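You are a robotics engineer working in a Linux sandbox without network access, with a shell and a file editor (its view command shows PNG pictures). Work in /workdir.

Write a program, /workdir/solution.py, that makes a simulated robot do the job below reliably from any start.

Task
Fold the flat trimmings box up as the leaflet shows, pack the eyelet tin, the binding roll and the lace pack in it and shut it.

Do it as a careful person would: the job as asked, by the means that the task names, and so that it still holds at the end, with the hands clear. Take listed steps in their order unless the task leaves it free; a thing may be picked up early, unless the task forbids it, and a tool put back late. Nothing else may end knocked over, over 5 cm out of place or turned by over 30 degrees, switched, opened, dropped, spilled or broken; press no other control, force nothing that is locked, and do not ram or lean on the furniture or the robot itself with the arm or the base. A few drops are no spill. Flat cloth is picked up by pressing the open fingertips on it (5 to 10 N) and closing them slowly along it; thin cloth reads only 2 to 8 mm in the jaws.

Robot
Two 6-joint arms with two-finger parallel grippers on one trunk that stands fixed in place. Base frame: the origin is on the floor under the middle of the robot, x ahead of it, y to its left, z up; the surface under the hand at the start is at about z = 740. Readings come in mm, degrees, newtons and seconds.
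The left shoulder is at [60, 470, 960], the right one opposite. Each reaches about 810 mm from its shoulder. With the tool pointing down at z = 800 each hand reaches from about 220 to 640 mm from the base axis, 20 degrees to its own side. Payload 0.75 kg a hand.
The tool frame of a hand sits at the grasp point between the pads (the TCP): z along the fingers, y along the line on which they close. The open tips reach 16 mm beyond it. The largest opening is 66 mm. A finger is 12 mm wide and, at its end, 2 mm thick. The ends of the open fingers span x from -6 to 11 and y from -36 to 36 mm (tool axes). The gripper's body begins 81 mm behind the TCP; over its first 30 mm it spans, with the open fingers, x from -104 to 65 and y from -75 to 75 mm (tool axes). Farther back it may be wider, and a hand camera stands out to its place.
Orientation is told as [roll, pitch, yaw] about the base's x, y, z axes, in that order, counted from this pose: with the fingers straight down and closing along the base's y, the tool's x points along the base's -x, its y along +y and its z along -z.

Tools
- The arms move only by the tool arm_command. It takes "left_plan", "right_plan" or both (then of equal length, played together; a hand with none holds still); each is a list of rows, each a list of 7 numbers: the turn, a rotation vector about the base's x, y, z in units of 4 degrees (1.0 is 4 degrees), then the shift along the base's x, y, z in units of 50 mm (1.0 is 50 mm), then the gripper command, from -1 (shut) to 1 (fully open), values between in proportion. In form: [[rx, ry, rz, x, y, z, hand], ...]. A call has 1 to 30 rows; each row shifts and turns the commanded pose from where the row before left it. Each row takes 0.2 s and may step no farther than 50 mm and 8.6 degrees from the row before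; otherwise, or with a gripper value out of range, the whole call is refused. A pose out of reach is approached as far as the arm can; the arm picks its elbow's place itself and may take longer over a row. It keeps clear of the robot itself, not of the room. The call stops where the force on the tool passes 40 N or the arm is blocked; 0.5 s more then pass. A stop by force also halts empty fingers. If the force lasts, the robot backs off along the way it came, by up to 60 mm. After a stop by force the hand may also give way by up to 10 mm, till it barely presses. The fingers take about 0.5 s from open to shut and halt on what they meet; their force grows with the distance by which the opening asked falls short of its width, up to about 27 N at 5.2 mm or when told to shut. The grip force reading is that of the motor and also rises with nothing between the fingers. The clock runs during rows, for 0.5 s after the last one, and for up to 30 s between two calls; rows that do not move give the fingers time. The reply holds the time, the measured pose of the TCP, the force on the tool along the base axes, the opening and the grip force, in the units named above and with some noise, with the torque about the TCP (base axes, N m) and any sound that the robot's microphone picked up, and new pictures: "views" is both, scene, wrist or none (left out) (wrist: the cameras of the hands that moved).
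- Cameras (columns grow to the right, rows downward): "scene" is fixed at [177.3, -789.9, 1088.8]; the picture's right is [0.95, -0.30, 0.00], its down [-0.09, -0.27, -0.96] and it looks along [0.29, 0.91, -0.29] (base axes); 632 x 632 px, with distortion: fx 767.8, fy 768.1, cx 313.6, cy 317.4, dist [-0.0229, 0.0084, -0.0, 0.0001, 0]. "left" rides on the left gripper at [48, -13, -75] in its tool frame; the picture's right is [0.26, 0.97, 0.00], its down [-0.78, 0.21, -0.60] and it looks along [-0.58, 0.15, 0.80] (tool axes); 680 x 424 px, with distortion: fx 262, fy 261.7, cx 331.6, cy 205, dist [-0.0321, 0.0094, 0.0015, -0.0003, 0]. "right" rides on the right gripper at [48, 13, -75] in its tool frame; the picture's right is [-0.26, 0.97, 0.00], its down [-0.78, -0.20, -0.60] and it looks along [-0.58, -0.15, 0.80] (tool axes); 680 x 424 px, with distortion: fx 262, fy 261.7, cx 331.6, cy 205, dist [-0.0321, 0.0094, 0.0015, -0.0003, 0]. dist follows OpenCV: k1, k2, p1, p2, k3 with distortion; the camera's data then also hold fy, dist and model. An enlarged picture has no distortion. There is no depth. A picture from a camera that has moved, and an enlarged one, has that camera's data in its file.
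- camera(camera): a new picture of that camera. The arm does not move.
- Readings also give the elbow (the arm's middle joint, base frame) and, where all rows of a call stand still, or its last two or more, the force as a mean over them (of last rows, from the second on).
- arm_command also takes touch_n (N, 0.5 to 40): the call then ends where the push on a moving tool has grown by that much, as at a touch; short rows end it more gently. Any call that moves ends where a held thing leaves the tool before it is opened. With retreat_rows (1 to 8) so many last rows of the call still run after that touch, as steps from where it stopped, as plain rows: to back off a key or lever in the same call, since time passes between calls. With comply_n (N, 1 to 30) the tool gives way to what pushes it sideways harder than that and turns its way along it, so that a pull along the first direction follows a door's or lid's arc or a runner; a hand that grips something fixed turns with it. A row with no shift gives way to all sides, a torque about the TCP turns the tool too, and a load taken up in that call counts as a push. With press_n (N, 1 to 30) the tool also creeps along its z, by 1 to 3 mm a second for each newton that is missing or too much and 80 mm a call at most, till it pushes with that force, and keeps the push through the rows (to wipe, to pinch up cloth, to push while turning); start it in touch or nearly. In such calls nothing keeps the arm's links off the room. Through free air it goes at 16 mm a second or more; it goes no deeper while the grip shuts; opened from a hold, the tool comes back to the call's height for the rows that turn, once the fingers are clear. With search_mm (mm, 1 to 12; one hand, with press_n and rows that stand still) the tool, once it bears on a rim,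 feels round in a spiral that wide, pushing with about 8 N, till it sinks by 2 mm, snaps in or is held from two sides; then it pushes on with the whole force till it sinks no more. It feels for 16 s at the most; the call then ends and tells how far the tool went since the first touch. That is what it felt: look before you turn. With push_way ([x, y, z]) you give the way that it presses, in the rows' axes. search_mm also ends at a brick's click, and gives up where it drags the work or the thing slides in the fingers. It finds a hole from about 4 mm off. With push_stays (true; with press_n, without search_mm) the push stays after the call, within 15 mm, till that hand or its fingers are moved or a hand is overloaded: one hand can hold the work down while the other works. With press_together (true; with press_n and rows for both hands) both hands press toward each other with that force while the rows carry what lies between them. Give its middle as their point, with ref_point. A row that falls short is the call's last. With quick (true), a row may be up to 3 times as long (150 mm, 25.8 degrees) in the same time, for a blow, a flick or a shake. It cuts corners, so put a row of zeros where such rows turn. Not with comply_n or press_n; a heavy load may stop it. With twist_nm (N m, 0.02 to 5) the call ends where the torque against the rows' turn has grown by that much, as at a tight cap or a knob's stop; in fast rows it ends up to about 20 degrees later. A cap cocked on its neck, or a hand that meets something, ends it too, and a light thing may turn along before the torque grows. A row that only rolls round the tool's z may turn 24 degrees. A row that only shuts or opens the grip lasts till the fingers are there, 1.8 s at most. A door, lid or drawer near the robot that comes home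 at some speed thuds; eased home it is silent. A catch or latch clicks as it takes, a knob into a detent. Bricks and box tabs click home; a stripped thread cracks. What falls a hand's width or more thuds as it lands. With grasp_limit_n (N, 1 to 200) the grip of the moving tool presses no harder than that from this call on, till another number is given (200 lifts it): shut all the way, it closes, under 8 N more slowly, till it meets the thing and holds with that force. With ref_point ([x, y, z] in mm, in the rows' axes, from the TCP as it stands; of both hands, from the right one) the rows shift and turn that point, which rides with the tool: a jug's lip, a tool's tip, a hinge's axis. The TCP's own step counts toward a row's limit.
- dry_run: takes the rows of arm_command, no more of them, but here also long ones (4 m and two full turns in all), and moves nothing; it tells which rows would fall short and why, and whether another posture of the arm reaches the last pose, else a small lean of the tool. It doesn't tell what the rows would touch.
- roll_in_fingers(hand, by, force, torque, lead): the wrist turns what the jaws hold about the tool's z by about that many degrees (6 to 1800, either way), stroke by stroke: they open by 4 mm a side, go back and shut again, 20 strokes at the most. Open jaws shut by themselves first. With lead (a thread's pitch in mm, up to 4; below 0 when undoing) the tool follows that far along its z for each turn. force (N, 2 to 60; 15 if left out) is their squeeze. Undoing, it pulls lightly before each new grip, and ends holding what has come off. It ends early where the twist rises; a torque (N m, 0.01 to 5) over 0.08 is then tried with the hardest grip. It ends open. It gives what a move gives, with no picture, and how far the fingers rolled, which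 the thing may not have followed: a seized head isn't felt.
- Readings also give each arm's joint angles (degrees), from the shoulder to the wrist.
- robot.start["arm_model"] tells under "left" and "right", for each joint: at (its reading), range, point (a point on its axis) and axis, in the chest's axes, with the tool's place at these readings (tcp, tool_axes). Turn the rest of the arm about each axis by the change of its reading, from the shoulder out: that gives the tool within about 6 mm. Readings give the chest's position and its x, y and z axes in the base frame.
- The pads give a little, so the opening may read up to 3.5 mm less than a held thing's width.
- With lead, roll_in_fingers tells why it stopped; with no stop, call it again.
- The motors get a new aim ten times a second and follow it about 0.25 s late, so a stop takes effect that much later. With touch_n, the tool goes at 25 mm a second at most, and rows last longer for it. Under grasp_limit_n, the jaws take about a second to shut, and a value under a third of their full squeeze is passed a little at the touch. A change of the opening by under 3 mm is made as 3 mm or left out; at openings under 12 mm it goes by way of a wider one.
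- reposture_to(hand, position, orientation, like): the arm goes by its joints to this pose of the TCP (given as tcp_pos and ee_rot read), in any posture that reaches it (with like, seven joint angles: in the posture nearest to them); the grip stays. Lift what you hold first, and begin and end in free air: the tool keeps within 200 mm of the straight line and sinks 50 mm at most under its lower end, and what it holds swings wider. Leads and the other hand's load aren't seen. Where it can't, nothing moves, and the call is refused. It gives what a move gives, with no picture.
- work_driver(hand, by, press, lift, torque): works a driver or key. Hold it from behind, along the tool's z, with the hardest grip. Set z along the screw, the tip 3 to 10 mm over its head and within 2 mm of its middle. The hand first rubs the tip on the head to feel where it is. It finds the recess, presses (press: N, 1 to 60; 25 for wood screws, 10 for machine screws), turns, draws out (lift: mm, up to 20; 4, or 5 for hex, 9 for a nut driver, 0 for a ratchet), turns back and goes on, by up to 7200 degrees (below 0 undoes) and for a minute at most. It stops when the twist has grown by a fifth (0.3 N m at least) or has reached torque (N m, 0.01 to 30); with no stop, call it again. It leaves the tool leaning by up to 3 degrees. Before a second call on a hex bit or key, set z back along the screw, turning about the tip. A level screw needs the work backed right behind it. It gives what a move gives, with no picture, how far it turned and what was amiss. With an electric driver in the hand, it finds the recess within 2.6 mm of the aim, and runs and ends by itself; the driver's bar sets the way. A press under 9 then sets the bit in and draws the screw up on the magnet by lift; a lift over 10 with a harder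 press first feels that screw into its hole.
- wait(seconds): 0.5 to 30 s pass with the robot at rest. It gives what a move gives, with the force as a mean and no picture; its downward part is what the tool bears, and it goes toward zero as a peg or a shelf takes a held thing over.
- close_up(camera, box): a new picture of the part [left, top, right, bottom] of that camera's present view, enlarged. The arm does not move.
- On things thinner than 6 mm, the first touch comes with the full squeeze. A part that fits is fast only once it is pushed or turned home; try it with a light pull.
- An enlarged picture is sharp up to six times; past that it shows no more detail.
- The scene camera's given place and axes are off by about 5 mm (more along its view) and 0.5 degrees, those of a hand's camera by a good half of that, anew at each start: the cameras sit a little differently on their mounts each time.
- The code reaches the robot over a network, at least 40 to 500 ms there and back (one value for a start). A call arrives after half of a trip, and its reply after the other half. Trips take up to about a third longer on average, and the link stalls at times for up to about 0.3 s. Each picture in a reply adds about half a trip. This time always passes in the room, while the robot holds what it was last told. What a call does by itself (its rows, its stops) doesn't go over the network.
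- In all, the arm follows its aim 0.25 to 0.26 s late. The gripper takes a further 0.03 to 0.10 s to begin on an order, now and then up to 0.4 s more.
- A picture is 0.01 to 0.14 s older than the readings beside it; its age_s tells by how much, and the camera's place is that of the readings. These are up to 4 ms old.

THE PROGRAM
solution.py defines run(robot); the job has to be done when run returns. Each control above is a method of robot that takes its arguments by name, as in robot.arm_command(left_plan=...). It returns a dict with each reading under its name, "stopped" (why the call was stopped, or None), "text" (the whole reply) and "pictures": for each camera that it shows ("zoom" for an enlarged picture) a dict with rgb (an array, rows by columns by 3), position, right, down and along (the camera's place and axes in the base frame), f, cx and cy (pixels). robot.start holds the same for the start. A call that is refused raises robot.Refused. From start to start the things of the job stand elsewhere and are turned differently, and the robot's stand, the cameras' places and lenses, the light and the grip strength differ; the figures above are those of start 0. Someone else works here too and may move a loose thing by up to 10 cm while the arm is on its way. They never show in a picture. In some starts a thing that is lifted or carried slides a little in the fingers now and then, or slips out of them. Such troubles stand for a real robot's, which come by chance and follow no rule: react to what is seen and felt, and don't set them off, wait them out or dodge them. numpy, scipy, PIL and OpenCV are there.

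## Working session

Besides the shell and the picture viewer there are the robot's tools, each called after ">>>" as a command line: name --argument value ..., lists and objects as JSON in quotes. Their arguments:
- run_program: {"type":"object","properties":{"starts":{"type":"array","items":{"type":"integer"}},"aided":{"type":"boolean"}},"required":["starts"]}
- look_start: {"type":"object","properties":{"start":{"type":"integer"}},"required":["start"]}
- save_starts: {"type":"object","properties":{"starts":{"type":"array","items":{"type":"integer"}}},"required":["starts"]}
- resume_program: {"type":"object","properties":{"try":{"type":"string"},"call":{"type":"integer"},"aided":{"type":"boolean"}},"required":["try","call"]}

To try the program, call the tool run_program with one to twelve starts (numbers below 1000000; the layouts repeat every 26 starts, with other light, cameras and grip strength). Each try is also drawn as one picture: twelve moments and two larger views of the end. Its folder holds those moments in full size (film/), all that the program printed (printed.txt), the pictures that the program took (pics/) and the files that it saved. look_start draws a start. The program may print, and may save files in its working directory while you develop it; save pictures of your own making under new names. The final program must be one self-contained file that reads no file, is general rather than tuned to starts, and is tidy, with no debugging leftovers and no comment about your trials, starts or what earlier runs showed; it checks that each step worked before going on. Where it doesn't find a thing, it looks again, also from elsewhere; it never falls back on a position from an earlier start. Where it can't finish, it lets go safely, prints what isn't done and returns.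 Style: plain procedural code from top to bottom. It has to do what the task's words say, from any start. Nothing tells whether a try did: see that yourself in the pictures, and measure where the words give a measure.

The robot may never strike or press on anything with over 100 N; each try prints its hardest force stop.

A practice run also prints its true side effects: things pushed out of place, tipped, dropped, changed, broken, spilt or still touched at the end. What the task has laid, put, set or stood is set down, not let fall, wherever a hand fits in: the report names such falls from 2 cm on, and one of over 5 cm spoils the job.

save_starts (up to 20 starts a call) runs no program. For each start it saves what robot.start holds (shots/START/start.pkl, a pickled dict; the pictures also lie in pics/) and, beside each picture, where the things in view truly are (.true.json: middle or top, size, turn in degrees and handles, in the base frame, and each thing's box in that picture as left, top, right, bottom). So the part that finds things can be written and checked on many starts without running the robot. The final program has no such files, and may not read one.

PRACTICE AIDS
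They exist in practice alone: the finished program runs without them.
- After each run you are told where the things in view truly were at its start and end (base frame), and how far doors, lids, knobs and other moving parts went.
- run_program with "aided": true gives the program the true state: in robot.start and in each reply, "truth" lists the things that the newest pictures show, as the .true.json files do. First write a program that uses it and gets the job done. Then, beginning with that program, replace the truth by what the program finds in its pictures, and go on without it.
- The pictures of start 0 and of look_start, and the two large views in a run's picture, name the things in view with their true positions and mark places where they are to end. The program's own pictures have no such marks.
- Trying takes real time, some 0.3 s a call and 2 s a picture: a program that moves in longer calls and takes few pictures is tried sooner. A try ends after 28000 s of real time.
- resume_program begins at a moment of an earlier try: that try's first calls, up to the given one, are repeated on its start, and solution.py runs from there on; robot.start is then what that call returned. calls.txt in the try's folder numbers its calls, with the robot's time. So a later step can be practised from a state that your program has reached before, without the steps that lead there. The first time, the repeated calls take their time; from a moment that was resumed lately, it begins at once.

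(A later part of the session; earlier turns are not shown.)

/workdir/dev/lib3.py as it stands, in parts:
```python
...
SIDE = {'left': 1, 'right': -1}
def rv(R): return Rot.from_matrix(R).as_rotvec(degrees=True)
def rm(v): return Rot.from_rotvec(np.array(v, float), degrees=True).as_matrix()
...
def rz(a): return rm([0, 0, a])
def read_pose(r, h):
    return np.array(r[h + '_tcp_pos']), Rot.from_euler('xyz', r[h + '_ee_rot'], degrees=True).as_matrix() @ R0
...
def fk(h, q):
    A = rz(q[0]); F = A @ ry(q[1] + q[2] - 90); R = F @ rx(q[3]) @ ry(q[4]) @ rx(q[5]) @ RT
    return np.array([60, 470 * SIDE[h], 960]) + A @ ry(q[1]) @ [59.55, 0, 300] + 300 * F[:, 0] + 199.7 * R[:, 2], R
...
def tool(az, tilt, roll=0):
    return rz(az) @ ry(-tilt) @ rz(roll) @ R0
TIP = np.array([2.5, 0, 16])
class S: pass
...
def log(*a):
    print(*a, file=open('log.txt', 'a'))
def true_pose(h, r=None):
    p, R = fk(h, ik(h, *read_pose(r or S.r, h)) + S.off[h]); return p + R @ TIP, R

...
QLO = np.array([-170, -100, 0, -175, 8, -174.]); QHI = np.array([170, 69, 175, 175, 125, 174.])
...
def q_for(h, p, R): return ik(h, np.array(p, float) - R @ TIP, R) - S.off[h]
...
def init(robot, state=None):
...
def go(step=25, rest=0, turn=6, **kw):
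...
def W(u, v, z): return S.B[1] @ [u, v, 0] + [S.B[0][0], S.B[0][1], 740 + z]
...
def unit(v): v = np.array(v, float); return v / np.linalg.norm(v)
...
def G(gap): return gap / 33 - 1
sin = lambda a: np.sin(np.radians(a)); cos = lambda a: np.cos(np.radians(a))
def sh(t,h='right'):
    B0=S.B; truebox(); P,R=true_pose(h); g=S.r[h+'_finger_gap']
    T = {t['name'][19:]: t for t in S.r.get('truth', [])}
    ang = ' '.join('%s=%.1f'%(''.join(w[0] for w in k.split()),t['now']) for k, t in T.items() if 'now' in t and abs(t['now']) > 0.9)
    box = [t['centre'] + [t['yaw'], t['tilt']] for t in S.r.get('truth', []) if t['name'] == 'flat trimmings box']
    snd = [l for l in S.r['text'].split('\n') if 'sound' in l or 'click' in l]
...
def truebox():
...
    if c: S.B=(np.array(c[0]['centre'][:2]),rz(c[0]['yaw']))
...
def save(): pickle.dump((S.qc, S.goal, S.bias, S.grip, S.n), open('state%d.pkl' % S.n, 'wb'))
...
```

>>> resume_program --try "024_start15" --call 88 --aided true

```text
start 15: the program ran to its end; ended at 266 s after 16 calls; force stops 0; side effects: trim box is still touched; picture: runs/025_start15/film.png
truly, at the start (base frame, mm): flat trimmings box middle [474.0, -16.0, 741.0], turned -10.0 degrees; eyelet tin middle [379.0, 342.0, 748.0], turned -113.0 degrees; flat trimmings box inside top [475.0, -15.0, 743.0], turned -10.0 degrees; binding roll middle [629.0, 287.0, 748.0], turned 77.0 degrees; lace pack middle [426.0, -299.0, 748.0], turned 54.0 degrees; flat trimmings box lid flap middle [517.0, 238.0, 741.0], turned to 0.0 degrees (shut 90.0, open 0.0); flat trimmings box left lid wing middle [402.0, 177.0, 741.0], turned to 0.0 degrees (shut 90.0, open 0.0); flat trimmings box left front ear middle [348.0, -89.0, 741.0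], turned to -0.0 degrees (shut 90.0, open 0.0); flat trimmings box lid middle [504.0, 158.0, 741.0], turned to 0.0 degrees (shut 90.0, open 0.0); flat trimmings box left side middle [363.0, 2.0, 741.0], turned to 0.0 degrees (shut 90.0, open 0.0); flat trimmings box front wall middle [459.0, -106.0, 741.0], turned to -0.0 degrees (shut 90.0, open 0.0); flat trimmings box wall top middle [455.0, -130.0, 741.0], turned to -0.0 degrees (shut 90.0, open 0.0); flat trimmings box inner wall middle [451.0, -154.0, 741.0], turned to 0.0 degrees (shut 90.0, open 0.0); flat trimmings box left back ear middle [378.0, 91.0, 741.0], turned to 0.0 degrees (shut 90.0, open 0.0); flat trimmings box back wall middle [489.0, 73.0, 741.0], turned to -0.0 degrees (shut 90.0, open 0.0); flat trimmings box right lid wing middle [606.0, 143.0, 741.0], turned to 0.0 degrees (shut 90.0, open 0.0)
truly, at the end (base frame, mm): flat trimmings box middle [497.0, -11.0, 741.0], turned -6.0 degrees; eyelet tin middle [379.0, 342.0, 748.0], turned -113.0 degrees; flat trimmings box inside top [497.0, -10.0, 743.0], turned -6.0 degrees; binding roll middle [629.0, 287.0, 748.0], turned 77.0 degrees; lace pack middle [426.0, -299.0, 748.0], turned 54.0 degrees; flat trimmings box left side middle [406.0, -2.0, 763.0], turned to 88.0 degrees (shut 90.0, open 0.0); flat trimmings box left front ear middle [382.0, -88.0, 762.0], turned to -32.4 degrees (shut 90.0, open 0.0); flat trimmings box back wall middle [507.0, 79.0, 741.0], turned to 0.2 degrees (shut 90.0, open 0.0); flat trimmings box right back ear middle [619.0, 66.0, 742.0], turned to 0.9 degrees (shut 90.0, open 0.0); flat trimmings box right side middle [610.0, -24.0, 742.0], turned to 0.4 degrees (shut 90.0, open 0.0); flat trimmings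 box left back ear middle [402.0, 86.0, 762.0], turned to -32.4 degrees (shut 90.0, open 0.0); flat trimmings box lid middle [516.0, 164.0, 742.0], turned to -0.1 degrees (shut 90.0, open 0.0); flat trimmings box front wall middle [487.0, -102.0, 742.0], turned to 0.1 degrees (shut 90.0, open 0.0); flat trimmings box right lid wing middle [619.0, 155.0, 742.0], turned to 0.1 degrees (shut 90.0, open 0.0); flat trimmings box wall top middle [485.0, -126.0, 742.0], turned to -0.0 degrees (shut 90.0, open 0.0); flat trimmings box right front ear middle [600.0, -116.0, 742.0], turned to 0.3 degrees (shut 90.0, open 0.0)
truly, parts that move: flat trimmings box lid flap turns from 90 (shut) to 0 (open) degrees: 0 at the start, 0 to 0 on the way, -0 at the end; flat trimmings box left lid wing turns from 90 (shut) to 0 (open) degrees: 0 at the start, 0 to 0.1 on the way, 0.1 at the end; flat trimmings box left front ear turns from 90 (shut) to 0 (open) degrees: -0 at the start, -41.4 to -0 on the way, -32.4 at the end; flat trimmings box lid turns from 90 (shut) to 0 (open) degrees: 0 at the start, -0.1 to 0 on the way, -0.1 at the end; flat trimmings box left side turns from 90 (shut) to 0 (open) degrees: 0 at the start, 0 to 151 on the way, 88 at the end; flat trimmings box front wall turns from 90 (shut) to 0 (open) degrees: -0 at the start, -0 to 0.2 on the way, 0.1 at the end; flat trimmings box wall top turns from 90 (shut) to 0 (open) degrees: -0 at the start, -0 to -0 on the way, -0 at the end; flat trimmings box inner wall turns from 90 (shut) to 0 (open) degrees: 0 at the start, 0 to 0 on the way, -0 at the end
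```

```bash
cd /workdir; cat $(ls -d runs/* | tail -1)/log.txt
```

```text
89 60 r +y [-110.   -36.7   30. ] -y [-110.   -36.7   30. ] err [-0.9  3.3  4.1] g 0.0 15.4 Fz -9.9 ls=63.4 rbe=1.0 lbe=1.0 [496. -12. 741.  -6.   0.]
90 back r +y [-122.3  -37.2   18.2] -y [-122.3  -37.2   18.2] err [-3.4  2.8  4.4] g 0.0 16.0 Fz 4.6 ls=41.0 rbe=1.0 lbe=1.0 [496. -12. 741.  -6.   0.]
91 90 r +y [-98.4 -37.7  33.1] -y [-98.4 -37.7  33.1] err [-3.9  2.3  1.7] g 0.0 15.6 Fz -4.5 ls=82.8 rbe=1.0 lbe=1.0 [496. -12. 741.  -6.   0.]
92 back r +y [-119.9  -38.5   17.9] -y [-119.9  -38.5   17.9] err [-1.2  1.5  3.6] g 0.0 15.6 Fz 3.5 ls=44.2 rbe=1.0 lbe=1.0 [496. -12. 741.  -6.   0.]
93 120 r +y [-82.  -37.8  31. ] -y [-82.  -37.8  31. ] err [-2.9  2.2  2. ] g 0.0 15.6 Fz 5.6 ls=110.7 rbe=1.0 lbe=1.0 [496. -12. 741.  -6.   0.]
94 back r +y [-116.1  -38.7   24.2] -y [-116.1  -38.7   24.2] err [-0.3  1.3  4.9] g 0.0 15.0 Fz 3.8 ls=56.6 rbe=1.0 lbe=1.0 [496. -12. 741.  -6.   0.]
95 145 r +y [-69.1 -38.   25.6] -y [-69.1 -38.   25.6] err [-0.5  2.   4.5] g 0.0 15.6 Fz 8.4 ls=133.7 rbe=1.0 [496. -12. 741.  -6.   0.]
97 waited r +y [-68.4 -37.9  24.3] -y [-68.4 -37.9  24.3] err [1.3 2.2 3.2] g 0.0 16.0 Fz 5.7 ls=137.0 lfe=-5.8 lbe=-5.8 [497. -12. 741.  -6.   0.]
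98 back r +y [-114.2  -38.4   27.4] -y [-114.2  -38.4   27.4] err [-0.1  1.7  4.9] g 0.0 15.8 Fz 3.6 ls=81.6 [497. -12. 741.  -6.   0.]
99 165 r +y [-62.3 -39.   22.4] -y [-62.3 -39.   22.4] err [ 1.   1.  10.3] g 0.0 15.7 Fz 20.5 ls=144.7 lfe=-19.8 lbe=-19.8 [497. -12. 741.  -6.   0.]
100 back r +y [-111.2  -40.6   28.2] -y [-111.2  -40.6   28.2] err [-0.9 -0.6  3.2] g 0.0 15.5 Fz 0.7 ls=84.2 lfe=-12.4 lbe=-12.5 [497. -12. 741.  -6.   0.]
101 180 r +y [-59.4 -40.9  19.5] -y [-59.4 -40.9  19.5] err [ 2.   0.1 15. ] g 0.0 15.6 Fz 21.1 ls=151.0 lfe=-41.4 lbe=-41.3 [497. -11. 741.  -6.   0.]
102 back r +y [-110.   -38.7   31.6] -y [-110.   -38.7   31.6] err [-1.7  1.3  5.1] g 0.0 15.2 Fz -0.8 ls=88.0 lfe=-32.4 lbe=-32.5 [497. -11. 741.  -6.   0.]
104 waited r +y [-109.7  -36.1   33. ] -y [-109.7  -36.1   33. ] err [-1.5  3.9  6.5] g 0.0 16.3 Fz 4.4 ls=88.0 lfe=-32.4 lbe=-32.4 [497. -11. 741.  -6.   0.]
```

```bash
cd /workdir/dev; python3 - <<'E'
s=open('lib3.py').read()
a=s.index('def rv(R)'); b=s.index('def read_pose')
s=s[:a]+'''def rv(R): return np.degrees(cv2.Rodrigues(R)[0][:, 0])
def rm(v): return cv2.Rodrigues(np.radians(np.array(v, float)))[0]
def rx(a): return rm([a, 0, 0])
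def ry(a): return rm([0, a, 0])
def rz(a): return rm([0, 0, a])
'''+s[b:]
s+='''
UP=np.array([0,0,1.])
OTHER={'left':'right','right':'left'}
def shoulder(h): return np.array([60,470*SIDE[h],960.])
def azim(d): return np.degrees(np.arctan2(d[1],d[0]))
def toward(h,p,tilt,daz=0,roll=0): return tool(azim(p-shoulder(h))+daz,tilt,roll)
def D(u,v,z=0): return S.B[1]@[u,v,z]
def balls(h,p,R,gap):
    q=q_for(h,p,R); t=p-R@TIP; L=[]
    for s in (1,-1):
        L+=[(2.5,s*(gap/2+2),12,5),(0,s*(gap/2+7),-10,11),(-4,s*(gap/2+12),-35,17),(-6,s*(gap/2+15),-62,20),(0,s*28,-95,24),(0,s*56,-95,22)]
    L+=[(0,0,-95,24),(-80,0,-112,31),(-40,0,-128,18),(50,-13*SIDE[h],-80,18),(0,0,-135,34),(0,0,-170,32),(0,0,-200,30)]
    L=np.array(L,float); L[:,:3]=L[:,:3]@R.T+t
    el=shoulder(h)+rz(q[0])@ry(q[1])@[59.55,0,300]; wr=t-199.7*R[:,2]
    return np.r_[L,[np.r_[wr+(el-wr)*k,28] for k in (.15,.3,.5,.7)]]
def apart(A,B): return (np.linalg.norm(A[:,None,:3]-B[:,:3],axis=2)-A[:,None,3]-B[:,3]).min()
def margin(h,p,R):
    q=q_for(h,p,R)
    if np.linalg.norm(fk(h,q+S.off[h])[0]+R@TIP-p)>0.5: return -99
    return min((q-QLO).min(),(QHI-q).min())
def travel(h,p,R,g=None,z=870):
    """joint-space move by way of height z"""
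    p0,Ra,_=S.goal[h]; a=np.r_[p0[:2],max(p0[2],z)]; b=np.r_[p[:2],max(p[2],z)]
    def fit(p,R):
        while margin(h,p,R)<1: p=p+unit((shoulder(h)-p)*[1,1,0])*8
        return p
    a=fit(a,Ra); b=fit(b,R)
    qa,qb=q_for(h,a,Ra),q_for(h,b,R); n=int(abs(qb-qa).max()/12)+1; W_=[(a,Ra,None,[0,0,0])]
    for k in range(1,n+1):
        t,Rk=fk(h,qa+(qb-qa)*k/n+S.off[h]); t=t+Rk@TIP; t[2]=max(t[2],z); W_.append((t,Rk,g))
    go(**{h:W_+[(p,R,g)]},step=35,turn=8)
def park(h):
    p=np.array([330,300*SIDE[h],900.]); travel(h,p,toward(h,p,10),z=880)
def hold(h,u,v,tilt=35,daz=0,roll=0,F=16):
    p=W(u,v,2.9); R=toward(h,p,tilt,daz,roll); p=p+UP*6*sin(tilt)*abs(cos(roll))
    travel(h,p+UP*25,R,-1); go(**{h:[(p,R,-1),(None,None,None,[0,0,-F])]},step=6)
def unhold(h):
    p=true_pose(h)[0]; go(**{h:[(None,None,None,[0,0,0]),(p+UP*25,None)]},step=8)
def look():
    S.r=dict(S.r,truth=S.robot.camera(camera='scene')['truth']); S.n+=1; save(); truebox()
def drag(C,yaw,pts):
    c0,y0=S.B[0].copy(),azim(S.B[1][:,0])
    for h in pts: hold(h,*pts[h],tilt=15,F=8)
    n=int(max(np.linalg.norm(np.array(C)-c0)/15,abs(yaw-y0)/4))+1; P={h:[] for h in pts}; last={h:S.goal[h][0] for h in pts}; Rs={h:S.goal[h][1] for h in pts}
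    for k in range(1,n+1):
        S.B=(c0+(np.array(C)-c0)*k/n,rz(y0+(yaw-y0)*k/n))
        for h in pts:
            p=W(*pts[h],last[h][2]-740); P[h].append((p,rz((yaw-y0)*k/n)@Rs[h],-1,unit(p-last[h])*2.5-8*UP)); last[h]=p
    go(**P,step=10)
    go(**{h:[(None,None,None,[0,0,0]),(true_pose(h)[0]+UP*25,None)] for h in pts},step=8)
def scoop_tool(h,e,p,lean,daz=0,flip=None):
    Rs=[tool(azim(-e)+daz,lean,r) for r in (90,-90)]
    return max(Rs,key=lambda R:margin(h,p,R)) if flip is None else Rs[flip]
def low(c,R,gap):
    """tip-pair midpoint when the lower finger's inner corner is at c"""
    return c+R[:,1]*np.sign(R[2,1])*gap/2
def lowtip(h):
    p,R=true_pose(h); return p-R[:,1]*np.sign(R[2,1])*S.r[h+'_finger_gap']/2
def polar(h,O,e):
    d=lowtip(h)-O; return np.hypot(d@e,d[2]),np.degrees(np.arctan2(d[2],d@e))
'''
open('lib3.py','w').write(s)
E
cat > e17.py <<'E'
def scoop(h,O,e,w,R,gap=30):
    P=lambda r,a=0: low(O+r*(cos(a)*e+sin(a)*UP),R,gap)
    travel(h,P(w+8)+UP*20,R,G(gap)); go(**{h:[(P(w+6),R),(None,None,None,[0,0,-5])]},step=5); log('plant',np.array(polar(h,O,e)))
    go(**{h:[(P(w-4),R,None,-5*UP-8*e)]},step=3,views='scene'); r,a=polar(h,O,e); log('in',r,a); sh('in',h)
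    for a in (6,15,25,35,45):
        go(**{h:[(P(r,a),R,None,-5*(cos(a)*e+sin(a)*UP)+1*UP)]},step=3,views='scene'); log(a,np.array(polar(h,O,e))); sh(a,h)
def run(robot):
    init(robot)
    drag((440,0),25,{'left':(0,170),'right':(0,-130)}); look(); sh('dragged')
    hold('left',10,20); look(); sh('held','left')
    O=W(-91.5,-35,1.45); e=D(-1,0); R=scoop_tool('right',e,O+40*e,38)
    log(margin('right',O+45*e,R),apart(balls('right',low(O+UP*30-20*e,R,30),R,30),balls('left',*S.goal['left'][:2],0)))
    scoop('right',O,e,43.2,R)
E
cat lib3.py e17.py > ../solution.py
```

```text
(no output)
```

>>> run_program --starts '[15]' --aided true

```text
start 15: the program ran to its end; ended at 41 s after 20 calls; force stops 0; side effects: trim box is still touched; picture: runs/026_start15/film.png
truly, at the start (base frame, mm): flat trimmings box middle [474.0, -16.0, 741.0], turned -10.0 degrees; eyelet tin middle [379.0, 342.0, 748.0], turned -113.0 degrees; flat trimmings box inside top [475.0, -15.0, 743.0], turned -10.0 degrees; binding roll middle [629.0, 287.0, 748.0], turned 77.0 degrees; lace pack middle [426.0, -299.0, 748.0], turned 54.0 degrees; flat trimmings box lid flap middle [517.0, 238.0, 741.0], turned to 0.0 degrees (shut 90.0, open 0.0); flat trimmings box left lid wing middle [402.0, 177.0, 741.0], turned to 0.0 degrees (shut 90.0, open 0.0); flat trimmings box left front ear middle [348.0, -89.0, 741.0], turned to -0.0 degrees (shut 90.0, open 0.0); flat trimmings box lid middle [504.0, 158.0, 741.0], turned to 0.0 degrees (shut 90.0, open 0.0); flat trimmings box left side middle [363.0, 2.0, 741.0], turned to 0.0 degrees (shut 90.0, open 0.0); flat trimmings box front wall middle [459.0, -106.0, 741.0], turned to -0.0 degrees (shut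 90.0, open 0.0); flat trimmings box wall top middle [455.0, -130.0, 741.0], turned to -0.0 degrees (shut 90.0, open 0.0); flat trimmings box inner wall middle [451.0, -154.0, 741.0], turned to 0.0 degrees (shut 90.0, open 0.0); flat trimmings box left back ear middle [378.0, 91.0, 741.0], turned to 0.0 degrees (shut 90.0, open 0.0); flat trimmings box back wall middle [489.0, 73.0, 741.0], turned to -0.0 degrees (shut 90.0, open 0.0); flat trimmings box right lid wing middle [606.0, 143.0, 741.0], turned to 0.0 degrees (shut 90.0, open 0.0)
truly, at the end (base frame, mm): flat trimmings box middle [470.0, 8.0, 741.0], turned 17.0 degrees; eyelet tin middle [379.0, 342.0, 748.0], turned -113.0 degrees; flat trimmings box inside top [470.0, 9.0, 743.0], turned 17.0 degrees; binding roll middle [629.0, 287.0, 748.0], turned 77.0 degrees; flat trimmings box left side middle [362.0, -25.0, 742.0], turned to 0.7 degrees (shut 90.0, open 0.0); flat trimmings box back wall middle [444.0, 95.0, 742.0], turned to 0.2 degrees (shut 90.0, open 0.0); flat trimmings box left front ear middle [389.0, -114.0, 742.0], turned to 0.0 degrees (shut 90.0, open 0.0); flat trimmings box right side middle [578.0, 41.0, 742.0], turned to 0.3 degrees (shut 90.0, open 0.0); flat trimmings box front wall middle [496.0, -79.0, 742.0], turned to 0.3 degrees (shut 90.0, open 0.0); flat trimmings box right back ear middle [552.0, 127.0, 742.0], turned to 0.2 degrees (shut 90.0, open 0.0); flat trimmings box left back ear middle [336.0, 61.0, 742.0], turned to 0.2 degrees (shut 90.0, open 0.0); flat trimmings box wall top middle [504.0, -103.0, 742.0], turned to -0.2 degrees (shut 90.0, open 0.0); flat trimmings box lid middle [419.0, 176.0, 742.0], turned to -0.3 degrees (shut 90.0, open 0.0); flat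 trimmings box inner wall middle [511.0, -126.0, 742.0], turned to 0.2 degrees (shut 90.0, open 0.0); flat trimmings box right front ear middle [605.0, -48.0, 742.0], turned to 0.0 degrees (shut 90.0, open 0.0); flat trimmings box right lid wing middle [516.0, 209.0, 742.0], turned to 0.2 degrees (shut 90.0, open 0.0)
truly, parts that move: flat trimmings box lid flap turns from 90 (shut) to 0 (open) degrees: 0 at the start, 0 to 0.1 on the way, 0.1 at the end; flat trimmings box left lid wing turns from 90 (shut) to 0 (open) degrees: 0 at the start, 0 to 0.3 on the way, 0.3 at the end; flat trimmings box left front ear turns from 90 (shut) to 0 (open) degrees: -0 at the start, -0 to -0 on the way, 0 at the end; flat trimmings box lid turns from 90 (shut) to 0 (open) degrees: 0 at the start, -0.3 to 0 on the way, -0.3 at the end; flat trimmings box left side turns from 90 (shut) to 0 (open) degrees: 0 at the start, 0 to 0.7 on the way, 0.7 at the end; flat trimmings box front wall turns from 90 (shut) to 0 (open) degrees: -0 at the start, -0 to 0.3 on the way, 0.3 at the end; flat trimmings box wall top turns from 90 (shut) to 0 (open) degrees: -0 at the start, -0.2 to -0 on the way, -0.2 at the end; flat trimmings box inner wall turns from 90 (shut) to 0 (open) degrees: 0 at the start, 0 to 0.2 on the way, 0.2 at the end
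```

```bash
cd /workdir; cat $(ls -d runs/* | tail -1)/log.txt
```

```text
9 dragged r +y [  -1.5 -127.2   29.9] -y [  -1.5 -127.2   29.9] err [0.7 0.7 0.5] g 0.0 15.1 Fz -7.5  [464.   7. 742.  15.   0.]
12 held l +y [ 9.7 21.3  5. ] -y [ 9.7 21.3  5. ] err [ 0.4  0.  -1.3] g 0.0 16.0 Fz 23.9  [465.   6. 741.  15.   0.]
23.838522968944055 28.67604066595119
plant [49.5 -1.8]
in 37.44503323795058 -2.130588015077887
15 in r +y [-135.5  -32.9    0.1] -y [-111.2  -33.6   19.1] err [ 2.1 -1.9 -1.1] g 30.9 1.8 Fz 10.4  [470.   8. 741.  17.   0.]
6 [32.7  9.1]
16 6 r +y [-130.5  -35.1    6.6] -y [-106.9  -36.1   25.2] err [ 4.7 -4.3  1.3] g 30.0 0.1 Fz -8.4  [470.   8. 741.  17.   0.]
15 [27.9 20.8]
17 15 r +y [-124.5  -41.8   11.4] -y [-101.   -43.1   30. ] err [  9.6 -11.1   0.3] g 30.0 0.1 Fz -9.0  [470.   8. 741.  17.   0.]
25 [30.  34.5]
18 25 r +y [-123.   -40.1   18.4] -y [-99.4 -41.2  37. ] err [ 8.9 -9.2  1.2] g 30.0 0.1 Fz -8.1  [470.   8. 741.  17.   0.]
35 [30.3 44.2]
19 35 r +y [-120.   -39.3   22.6] -y [-96.4 -40.4  41.1] err [ 8.7 -8.3 -0.3] g 30.0 0.0 Fz -6.8  [470.   8. 741.  17.   0.]
45 [31.7 51.1]
20 45 r +y [-118.2  -40.    26.1] -y [-94.5 -41.1  44.5] err [ 6.3 -8.8 -1.8] g 30.0 0.2 Fz -7.0  [470.   8. 741.  17.   0.]
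```

```bash
cd /workdir; ls; ls dev runs; cat dev/lib3.py
```

```text
dev
pics
runs
shots
solution.py
start0
tmp
dev:
e1.py
e10.py
e11.py
e12.py
e13.py
e14.py
e15.py
e16.py
e17.py
e2.py
e3.py
e4.py
e5.py
e6.py
e7.py
e8.py
e9.py
fit0.py
kin0.py
lib0.py
lib1.py
lib2.py
lib3.py
mont.py
t1.py
t2.py
t3.py
t4.py
t5.py
t6.py
t7.py
t8.py
vis0.py

runs:
002_start0
004_start2
005_start15
006_start15
007_start15
008_start15
009_start1
009_start15
010_start15
011_start15
012_start15
013_start15
014_start15
015_start15
016_start15
017_start15
018_start15
019_start15
020_start15
021_start15
022_start15
022_start2
023_start15
024_start15
025_start15
026_start15
import pickle, time
import numpy as np
import cv2
from scipy.spatial.transform import Rotation as Rot
np.set_printoptions(precision=1, suppress=True, linewidth=250)
R0 = np.diag([-1.0, 1.0, -1.0])
RT = np.array([[0, 0, 1.], [0, 1, 0], [-1, 0, 0]])
SIDE = {'left': 1, 'right': -1}
def rv(R): return np.degrees(cv2.Rodrigues(R)[0][:, 0])
def rm(v): return cv2.Rodrigues(np.radians(np.array(v, float)))[0]
def rx(a): return rm([a, 0, 0])
def ry(a): return rm([0, a, 0])
def rz(a): return rm([0, 0, a])
def read_pose(r, h):
    return np.array(r[h + '_tcp_pos']), Rot.from_euler('xyz', r[h + '_ee_rot'], degrees=True).as_matrix() @ R0
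def read_q(r, h):
    return np.array(r[h + '_joint angles'])[[0, 1, 3, 4, 5, 6]] * ([-1, 1, 1, -1, 1, -1] if h == 'left' else 1)
def fk(h, q):
    A = rz(q[0]); F = A @ ry(q[1] + q[2] - 90); R = F @ rx(q[3]) @ ry(q[4]) @ rx(q[5]) @ RT
    return np.array([60, 470 * SIDE[h], 960]) + A @ ry(q[1]) @ [59.55, 0, 300] + 300 * F[:, 0] + 199.7 * R[:, 2], R
def ik(h, p, R):
    w = p - 199.7 * R[:, 2] - [60, 470 * SIDE[h], 960]
    a = np.degrees(np.arctan2(w[1], w[0])); d = np.linalg.norm(w); L = np.hypot(59.55, 300)
    el = np.degrees(np.arcsin(w[2] / d)); d = min(d, 605)
    al = np.degrees(np.arccos((L * L + d * d - 9e4) / (2 * L * d))); be = np.degrees(np.arccos((9e4 + d * d - L * L) / (600 * d)))
    q2 = 90 - el - al - 11.227; q3 = be - el + 90 - q2
    M = (rz(a) @ ry(be - el)).T @ R @ RT.T
    return np.array([a, q2, q3, np.degrees(np.arctan2(M[1, 0], -M[2, 0])), np.degrees(np.arccos(np.clip(M[0, 0], -1, 1))), np.degrees(np.arctan2(M[0, 1], M[0, 2]))])
def tool(az, tilt, roll=0):
    return rz(az) @ ry(-tilt) @ rz(roll) @ R0
TIP = np.array([2.5, 0, 16])
class S: pass
LOG = []
def log(*a):
    print(*a, file=open('log.txt', 'a'))
def true_pose(h, r=None):
    p, R = fk(h, ik(h, *read_pose(r or S.r, h)) + S.off[h]); return p + R @ TIP, R

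KP = np.array([55, 250, 250, 40, 90, 40.]) * np.pi / 180
QLO = np.array([-170, -100, 0, -175, 8, -174.]); QHI = np.array([170, 69, 175, 175, 125, 174.])
def arm(h, q):
    A = rz(q[0]); F = A @ ry(q[1] + q[2] - 90); G = F @ rx(q[3]); p, R = fk(h, q)
    sh = np.array([60, 470 * SIDE[h], 960]); el = sh + A @ ry(q[1]) @ [59.55, 0, 300]; wr = el + 300 * F[:, 0]
    ax = np.array([A[:, 2], A[:, 1], A[:, 1], F[:, 0], G[:, 1], R[:, 2]]); o = np.array([sh, sh, el, wr, wr, wr])
    lever = lambda c: np.cross(ax, c - o) / 1000
    g = -9.81 * (0.8 * lever(sh + A @ ry(q[1]) @ [20, 0, 210])[:, 2] * [0, 1, 0, 0, 0, 0] + 0.6 * lever(el + 170 * F[:, 0])[:, 2] * [0, 1, 1, 0, 0, 0] + lever(wr + 80 * R[:, 2] - 10 * R[:, 0])[:, 2])
    return lever(p + R @ TIP), ax, g * [0, 0.125, 0.125, 0.6, 0.45, 1.0], np.array([0.1, 0.15 + 0.083 * abs(g[1]), 0.43, 0.17, 0.2, 0.15])
def q_for(h, p, R): return ik(h, np.array(p, float) - R @ TIP, R) - S.off[h]
def now_q(h): return ik(h, *read_pose(S.r, h))
def init(robot, state=None):
    S.robot = robot; S.r = robot.start; S.n = 0
    if state:
        S.qc, S.goal, S.bias, S.grip, S.n = pickle.load(open(state, 'rb'))
        for h in SIDE: S.goal[h][2] = np.r_[S.goal[h][2], 0, 0, 0][:6]
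        return
    S.qc = {}; S.goal = {}; S.bias = {h: np.zeros(6) for h in SIDE}; S.grip = {h: 1 for h in SIDE}
    for h in SIDE:
        p = np.round(S.r[h + '_tcp_pos']); S.r = robot.reposture_to(hand=h, position=list(p), orientation=[0, 0, 0]); S.n += 1
        S.qc[h] = ik(h, p, R0); S.goal[h] = [*true_pose(h), np.zeros(6)]
def go(step=25, rest=0, turn=6, **kw):
    paths = {h: kw.pop(h) for h in SIDE if h in kw}
    m = len(next(iter(paths.values()))); rows = {h: [] for h in paths}
    qm = {h: now_q(h) for h in paths}; sg = {}
    for h in paths:
        J, ax, sag, play = arm(h, qm[h]); f = S.goal[h][2]
        sg[h] = np.clip((S.qc[h] - S.bias[h] + sag - qm[h] - (J @ f[:3] + ax @ f[3:]) / KP) / play, -1, 1)
    for i in range(m):
        seg = {}
        for h, path in paths.items():
            p, R, g, F = (tuple(path[i]) + (None,) * 4)[:4]; p0, Ra, F0 = S.goal[h]
            seg[h] = (p0, Ra, F0, p0 if p is None else np.array(p, float), Ra if R is None else R, S.grip[h] if g is None else g, F0 if F is None else np.r_[F, np.zeros(6 - len(F))])
        n = max(1, *[int(np.ceil(max(np.linalg.norm(p - p0) / step, np.linalg.norm(rv(R @ Ra.T)) / turn, np.linalg.norm(F - F0) / 6))) for p0, Ra, F0, p, R, g, F in seg.values()])
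        for k in range(1, n + 1):
            C = {}
            for h, (p0, Ra, F0, p, R, g, F) in seg.items():
                pk, Rk = p0 + (p - p0) * k / n, rm(rv(R @ Ra.T) * k / n) @ Ra
                q = q_for(h, pk, Rk); f = F0 + (F - F0) * k / n
                J, ax, sag, play = arm(h, q)
                sg[h] = np.clip(sg[h] + (q - qm[h]) / 0.12, -1, 1); qm[h] = q
                C[h] = c = q - sag + play * sg[h] + (J @ f[:3] + ax @ f[3:]) / KP + S.bias[h]
                if (c < QLO).any() or (c > QHI).any() or np.linalg.norm(fk(h, q + S.off[h])[0] + Rk @ TIP - pk) > 0.5: raise RuntimeError('limit %s %s %s' % (h, c, pk))
            P = {h: (fk(h, S.qc[h]), fk(h, C[h])) for h in C}
            d = {h: np.r_[rv(b[1] @ a[1].T) / 4, (b[0] - a[0]) / 50] for h, (a, b) in P.items()}
            parts = max(int(max(np.linalg.norm(x[:3]) / 2.1, np.linalg.norm(x[3:]) / 0.98)) + 1 for x in d.values())
            for h in C: rows[h] += [list(d[h] / parts) + [seg[h][5]]] * parts; S.qc[h] = C[h]
        for h, (p0, Ra, F0, p, R, g, F) in seg.items(): S.goal[h] = [p, R, F]; S.grip[h] = g
    for h in rows: rows[h] += [[0] * 6 + [S.grip[h]]] * rest
    N = len(rows[h]); views = kw.pop('views', 'none')
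    for i in range(0, N, 30):
        S.r = S.robot.arm_command(views=views if i + 30 >= N else 'none', **{h + '_plan': [[float(x) for x in q] for q in v[i:i + 30]] for h, v in rows.items()}, **kw)
        S.n += 1
        for k in S.r:
            if 'reach' in k or 'short' in k or 'clear' in k: log('REACH', k, S.r[k])
        if S.r['stopped']:
            log('STOP', S.r['stopped'])
            for h in paths: S.qc[h] = now_q(h); S.goal[h] = [*true_pose(h), np.zeros(6)]
            break
    save()
    return S.r
def settle(*hs, n=2, tol=0.9):
    for i in range(n):
        bad = [h for h in hs if np.linalg.norm(S.goal[h][0] - true_pose(h)[0]) > tol]
        if not bad: break
        for h in bad: S.bias[h] = S.bias[h] + 0.7 * (q_for(h, *S.goal[h][:2]) - now_q(h))
        go(**{h: [()] for h in bad})
def W(u, v, z): return S.B[1] @ [u, v, 0] + [S.B[0][0], S.B[0][1], 740 + z]
def Lc(p): return S.B[1].T @ (p - [S.B[0][0], S.B[0][1], 740])
def show(h, tag=''):
    p, R = true_pose(h)
    T = {t['name'][19:]: t for t in S.r.get('truth', [])}
    ang = {k: t['now'] for k, t in T.items() if 'now' in t and abs(t['now']) > 0.4}
    box = [t['centre'] + [t['yaw'], t['tilt']] for t in S.r.get('truth', []) if t['name'] == 'flat trimmings box']
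    snd = [l for l in S.r['text'].split('\n') if 'sound' in l or 'click' in l]
    log(S.n, tag, h[0], 'tip', Lc(p), 'aim', Lc(S.goal[h][0]), 'F', S.B[1].T @ S.r[h + '_wrist_force'], ang, box, *snd)
def dump(name='log.pkl'):
    pickle.dump(LOG, open(name, 'wb'))
S.off = {'left': np.array([-0.8, 1.0, -1.5, 2.1, 1.6, 0.5]), 'right': np.array([-0.2, -0.4, 0.8, 1.0, -1.1, 2.8])}
S.B = (np.array([474., -16]), rz(-10))
def unit(v): v = np.array(v, float); return v / np.linalg.norm(v)
def frame(y, lean=0, along=0):
    """box frame: tool y along y (horizontal); fingers lean toward +y by lean, toward y x z by along"""
    y = unit([y[0], y[1], 0]); x = np.cross(y, [0, 0, -1]); R = np.array([x, y, [0, 0, -1]]).T
    return S.B[1] @ rm(np.cross([0, 0, -1], y) * lean) @ rm(np.cross([0, 0, -1], -x) * along) @ R
def G(gap): return gap / 33 - 1
sin = lambda a: np.sin(np.radians(a)); cos = lambda a: np.cos(np.radians(a))
def sh(t,h='right'):
    B0=S.B; truebox(); P,R=true_pose(h); g=S.r[h+'_finger_gap']
    T = {t['name'][19:]: t for t in S.r.get('truth', [])}
    ang = ' '.join('%s=%.1f'%(''.join(w[0] for w in k.split()),t['now']) for k, t in T.items() if 'now' in t and abs(t['now']) > 0.9)
    box = [t['centre'] + [t['yaw'], t['tilt']] for t in S.r.get('truth', []) if t['name'] == 'flat trimmings box']
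    snd = [l for l in S.r['text'].split('\n') if 'sound' in l or 'click' in l]
    log(S.n,t,h[0],'+y',Lc(P+R[:,1]*g/2),'-y',Lc(P-R[:,1]*g/2),'err',Lc(P)-Lc(S.goal[h][0]),'g',g,S.r[h+'_gripper_force'],'Fz',S.r[h+'_wrist_force'][2],ang,np.array(box).ravel(),*snd); S.B=B0
def truebox():
    c=[t for t in S.r.get('truth',[]) if t['name']=='flat trimmings box']
    if c: S.B=(np.array(c[0]['centre'][:2]),rz(c[0]['yaw']))
def angle(name):
    return ([t['now'] for t in S.r['truth'] if t['name'][19:]==name]+[None])[0]
def save(): pickle.dump((S.qc, S.goal, S.bias, S.grip, S.n), open('state%d.pkl' % S.n, 'wb'))
def wait(s): S.r=S.robot.wait(seconds=s); S.n+=1; save()

UP=np.array([0,0,1.])
OTHER={'left':'right','right':'left'}
def shoulder(h): return np.array([60,470*SIDE[h],960.])
def azim(d): return np.degrees(np.arctan2(d[1],d[0]))
def toward(h,p,tilt,daz=0,roll=0): return tool(azim(p-shoulder(h))+daz,tilt,roll)
def D(u,v,z=0): return S.B[1]@[u,v,z]
def balls(h,p,R,gap):
    q=q_for(h,p,R); t=p-R@TIP; L=[]
    for s in (1,-1):
        L+=[(2.5,s*(gap/2+2),12,5),(0,s*(gap/2+7),-10,11),(-4,s*(gap/2+12),-35,17),(-6,s*(gap/2+15),-62,20),(0,s*28,-95,24),(0,s*56,-95,22)]
    L+=[(0,0,-95,24),(-80,0,-112,31),(-40,0,-128,18),(50,-13*SIDE[h],-80,18),(0,0,-135,34),(0,0,-170,32),(0,0,-200,30)]
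    L=np.array(L,float); L[:,:3]=L[:,:3]@R.T+t
    el=shoulder(h)+rz(q[0])@ry(q[1])@[59.55,0,300]; wr=t-199.7*R[:,2]
    return np.r_[L,[np.r_[wr+(el-wr)*k,28] for k in (.15,.3,.5,.7)]]
def apart(A,B): return (np.linalg.norm(A[:,None,:3]-B[:,:3],axis=2)-A[:,None,3]-B[:,3]).min()
def margin(h,p,R):
    q=q_for(h,p,R)
    if np.linalg.norm(fk(h,q+S.off[h])[0]+R@TIP-p)>0.5: return -99
    return min((q-QLO).min(),(QHI-q).min())
def travel(h,p,R,g=None,z=870):
    """joint-space move by way of height z"""
    p0,Ra,_=S.goal[h]; a=np.r_[p0[:2],max(p0[2],z)]; b=np.r_[p[:2],max(p[2],z)]
    def fit(p,R):
        while margin(h,p,R)<1: p=p+unit((shoulder(h)-p)*[1,1,0])*8
        return p
    a=fit(a,Ra); b=fit(b,R)
    qa,qb=q_for(h,a,Ra),q_for(h,b,R); n=int(abs(qb-qa).max()/12)+1; W_=[(a,Ra,None,[0,0,0])]
    for k in range(1,n+1):
        t,Rk=fk(h,qa+(qb-qa)*k/n+S.off[h]); t=t+Rk@TIP; t[2]=max(t[2],z); W_.append((t,Rk,g))
    go(**{h:W_+[(p,R,g)]},step=35,turn=8)
def park(h):
    p=np.array([330,300*SIDE[h],900.]); travel(h,p,toward(h,p,10),z=880)
def hold(h,u,v,tilt=35,daz=0,roll=0,F=16):
    p=W(u,v,2.9); R=toward(h,p,tilt,daz,roll); p=p+UP*6*sin(tilt)*abs(cos(roll))
    travel(h,p+UP*25,R,-1); go(**{h:[(p,R,-1),(None,None,None,[0,0,-F])]},step=6)
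def unhold(h):
    p=true_pose(h)[0]; go(**{h:[(None,None,None,[0,0,0]),(p+UP*25,None)]},step=8)
def look():
    S.r=dict(S.r,truth=S.robot.camera(camera='scene')['truth']); S.n+=1; save(); truebox()
def drag(C,yaw,pts):
    c0,y0=S.B[0].copy(),azim(S.B[1][:,0])
    for h in pts: hold(h,*pts[h],tilt=15,F=8)
    n=int(max(np.linalg.norm(np.array(C)-c0)/15,abs(yaw-y0)/4))+1; P={h:[] for h in pts}; last={h:S.goal[h][0] for h in pts}; Rs={h:S.goal[h][1] for h in pts}
    for k in range(1,n+1):
        S.B=(c0+(np.array(C)-c0)*k/n,rz(y0+(yaw-y0)*k/n))
        for h in pts:
            p=W(*pts[h],last[h][2]-740); P[h].append((p,rz((yaw-y0)*k/n)@Rs[h],-1,unit(p-last[h])*2.5-8*UP)); last[h]=p
    go(**P,step=10)
    go(**{h:[(None,None,None,[0,0,0]),(true_pose(h)[0]+UP*25,None)] for h in pts},step=8)
def scoop_tool(h,e,p,lean,daz=0,flip=None):
    Rs=[tool(azim(-e)+daz,lean,r) for r in (90,-90)]
    return max(Rs,key=lambda R:margin(h,p,R)) if flip is None else Rs[flip]
def low(c,R,gap):
    """tip-pair midpoint when the lower finger's inner corner is at c"""
    return c+R[:,1]*np.sign(R[2,1])*gap/2
def lowtip(h):
    p,R=true_pose(h); return p-R[:,1]*np.sign(R[2,1])*S.r[h+'_finger_gap']/2
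def polar(h,O,e):
    d=lowtip(h)-O; return np.hypot(d@e,d[2]),np.degrees(np.arctan2(d[2],d@e))
```

```bash
cd /workdir; cat dev/e17.py; echo ------; cat dev/e16.py; echo -----; cat dev/e15.py
```

```text
def scoop(h,O,e,w,R,gap=30):
    P=lambda r,a=0: low(O+r*(cos(a)*e+sin(a)*UP),R,gap)
    travel(h,P(w+8)+UP*20,R,G(gap)); go(**{h:[(P(w+6),R),(None,None,None,[0,0,-5])]},step=5); log('plant',np.array(polar(h,O,e)))
    go(**{h:[(P(w-4),R,None,-5*UP-8*e)]},step=3,views='scene'); r,a=polar(h,O,e); log('in',r,a); sh('in',h)
    for a in (6,15,25,35,45):
        go(**{h:[(P(r,a),R,None,-5*(cos(a)*e+sin(a)*UP)+1*UP)]},step=3,views='scene'); log(a,np.array(polar(h,O,e))); sh(a,h)
def run(robot):
    init(robot)
    drag((440,0),25,{'left':(0,170),'right':(0,-130)}); look(); sh('dragged')
    hold('left',10,20); look(); sh('held','left')
    O=W(-91.5,-35,1.45); e=D(-1,0); R=scoop_tool('right',e,O+40*e,38)
    log(margin('right',O+45*e,R),apart(balls('right',low(O+UP*30-20*e,R,30),R,30),balls('left',*S.goal['left'][:2],0)))
    scoop('right',O,e,43.2,R)
------
def run(robot):
    init(robot,'/workdir/runs/024_start15/state88.pkl')
    S.B=(np.array([496,-12.]),rz(-6))
    R=frame([-1,0],-42,0)
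    def arc(a,r=30,f=1,off=3): 
        F=f*(0.8+a*0.02)
        return W(-91.5-r*cos(a)-off*sin(a),-40,1.45+r*sin(a)-off*cos(a)),R,-1,S.B[1]@[F*sin(a),0,F*cos(a)]
    last=35
    for top in (60,90,120,145,165,180):
        go(right=[arc(a) for a in list(range(last,top,10))+[top]],step=6,views='scene'); sh(top); truebox()
        if top==145: wait(25); go(right=[()],views='scene'); sh('waited')
        last=max(30,int(top*0.35))
        go(right=[arc(a,f=max(0,(a-top/2)/(top/2))) for a in list(range(top,last,-10))+[last]],step=6,views='scene'); sh('back'); truebox()
    wait(25); go(right=[()],views='scene'); sh('waited')
-----
def run(robot):
    np.set_printoptions(precision=2)
    S.r=robot.reposture_to(hand='right',position=[400,-170,860],orientation=[0,0,0]); qc=ik('right',np.array([400,-170,860.]),R0)
    c=np.array([400,-170,860.])
    def st(d,n=1,rest=0):
        nonlocal c
        S.r=robot.arm_command(right_plan=[[0,0,0]+[x/50/n for x in d]+[1]]*n+[[0]*6+[1]]*rest); c=c+d
        log(d,n,rest,S.r['time_s'],np.array(S.r['right_tcp_pos'])-c,S.r['right_ee_rot'],ik('right',c,R0)-now_q('right'))
    for i in range(5): st([0,0,0])
    for i in range(3): st([0,0,20]); st([0,0,-20])
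    for i in range(2): st([0,0,20],4,3); st([0,0,-20],4,3)
    for i in range(3): st([-14,14,0]); st([14,-14,0])
    for i in range(6): st([-0.7,0.7,0])
    for i in range(3): S.r=robot.wait(seconds=1); log(np.array(S.r['right_tcp_pos'])-c,S.r['right_ee_rot'])
    log(S.r['text'])
```

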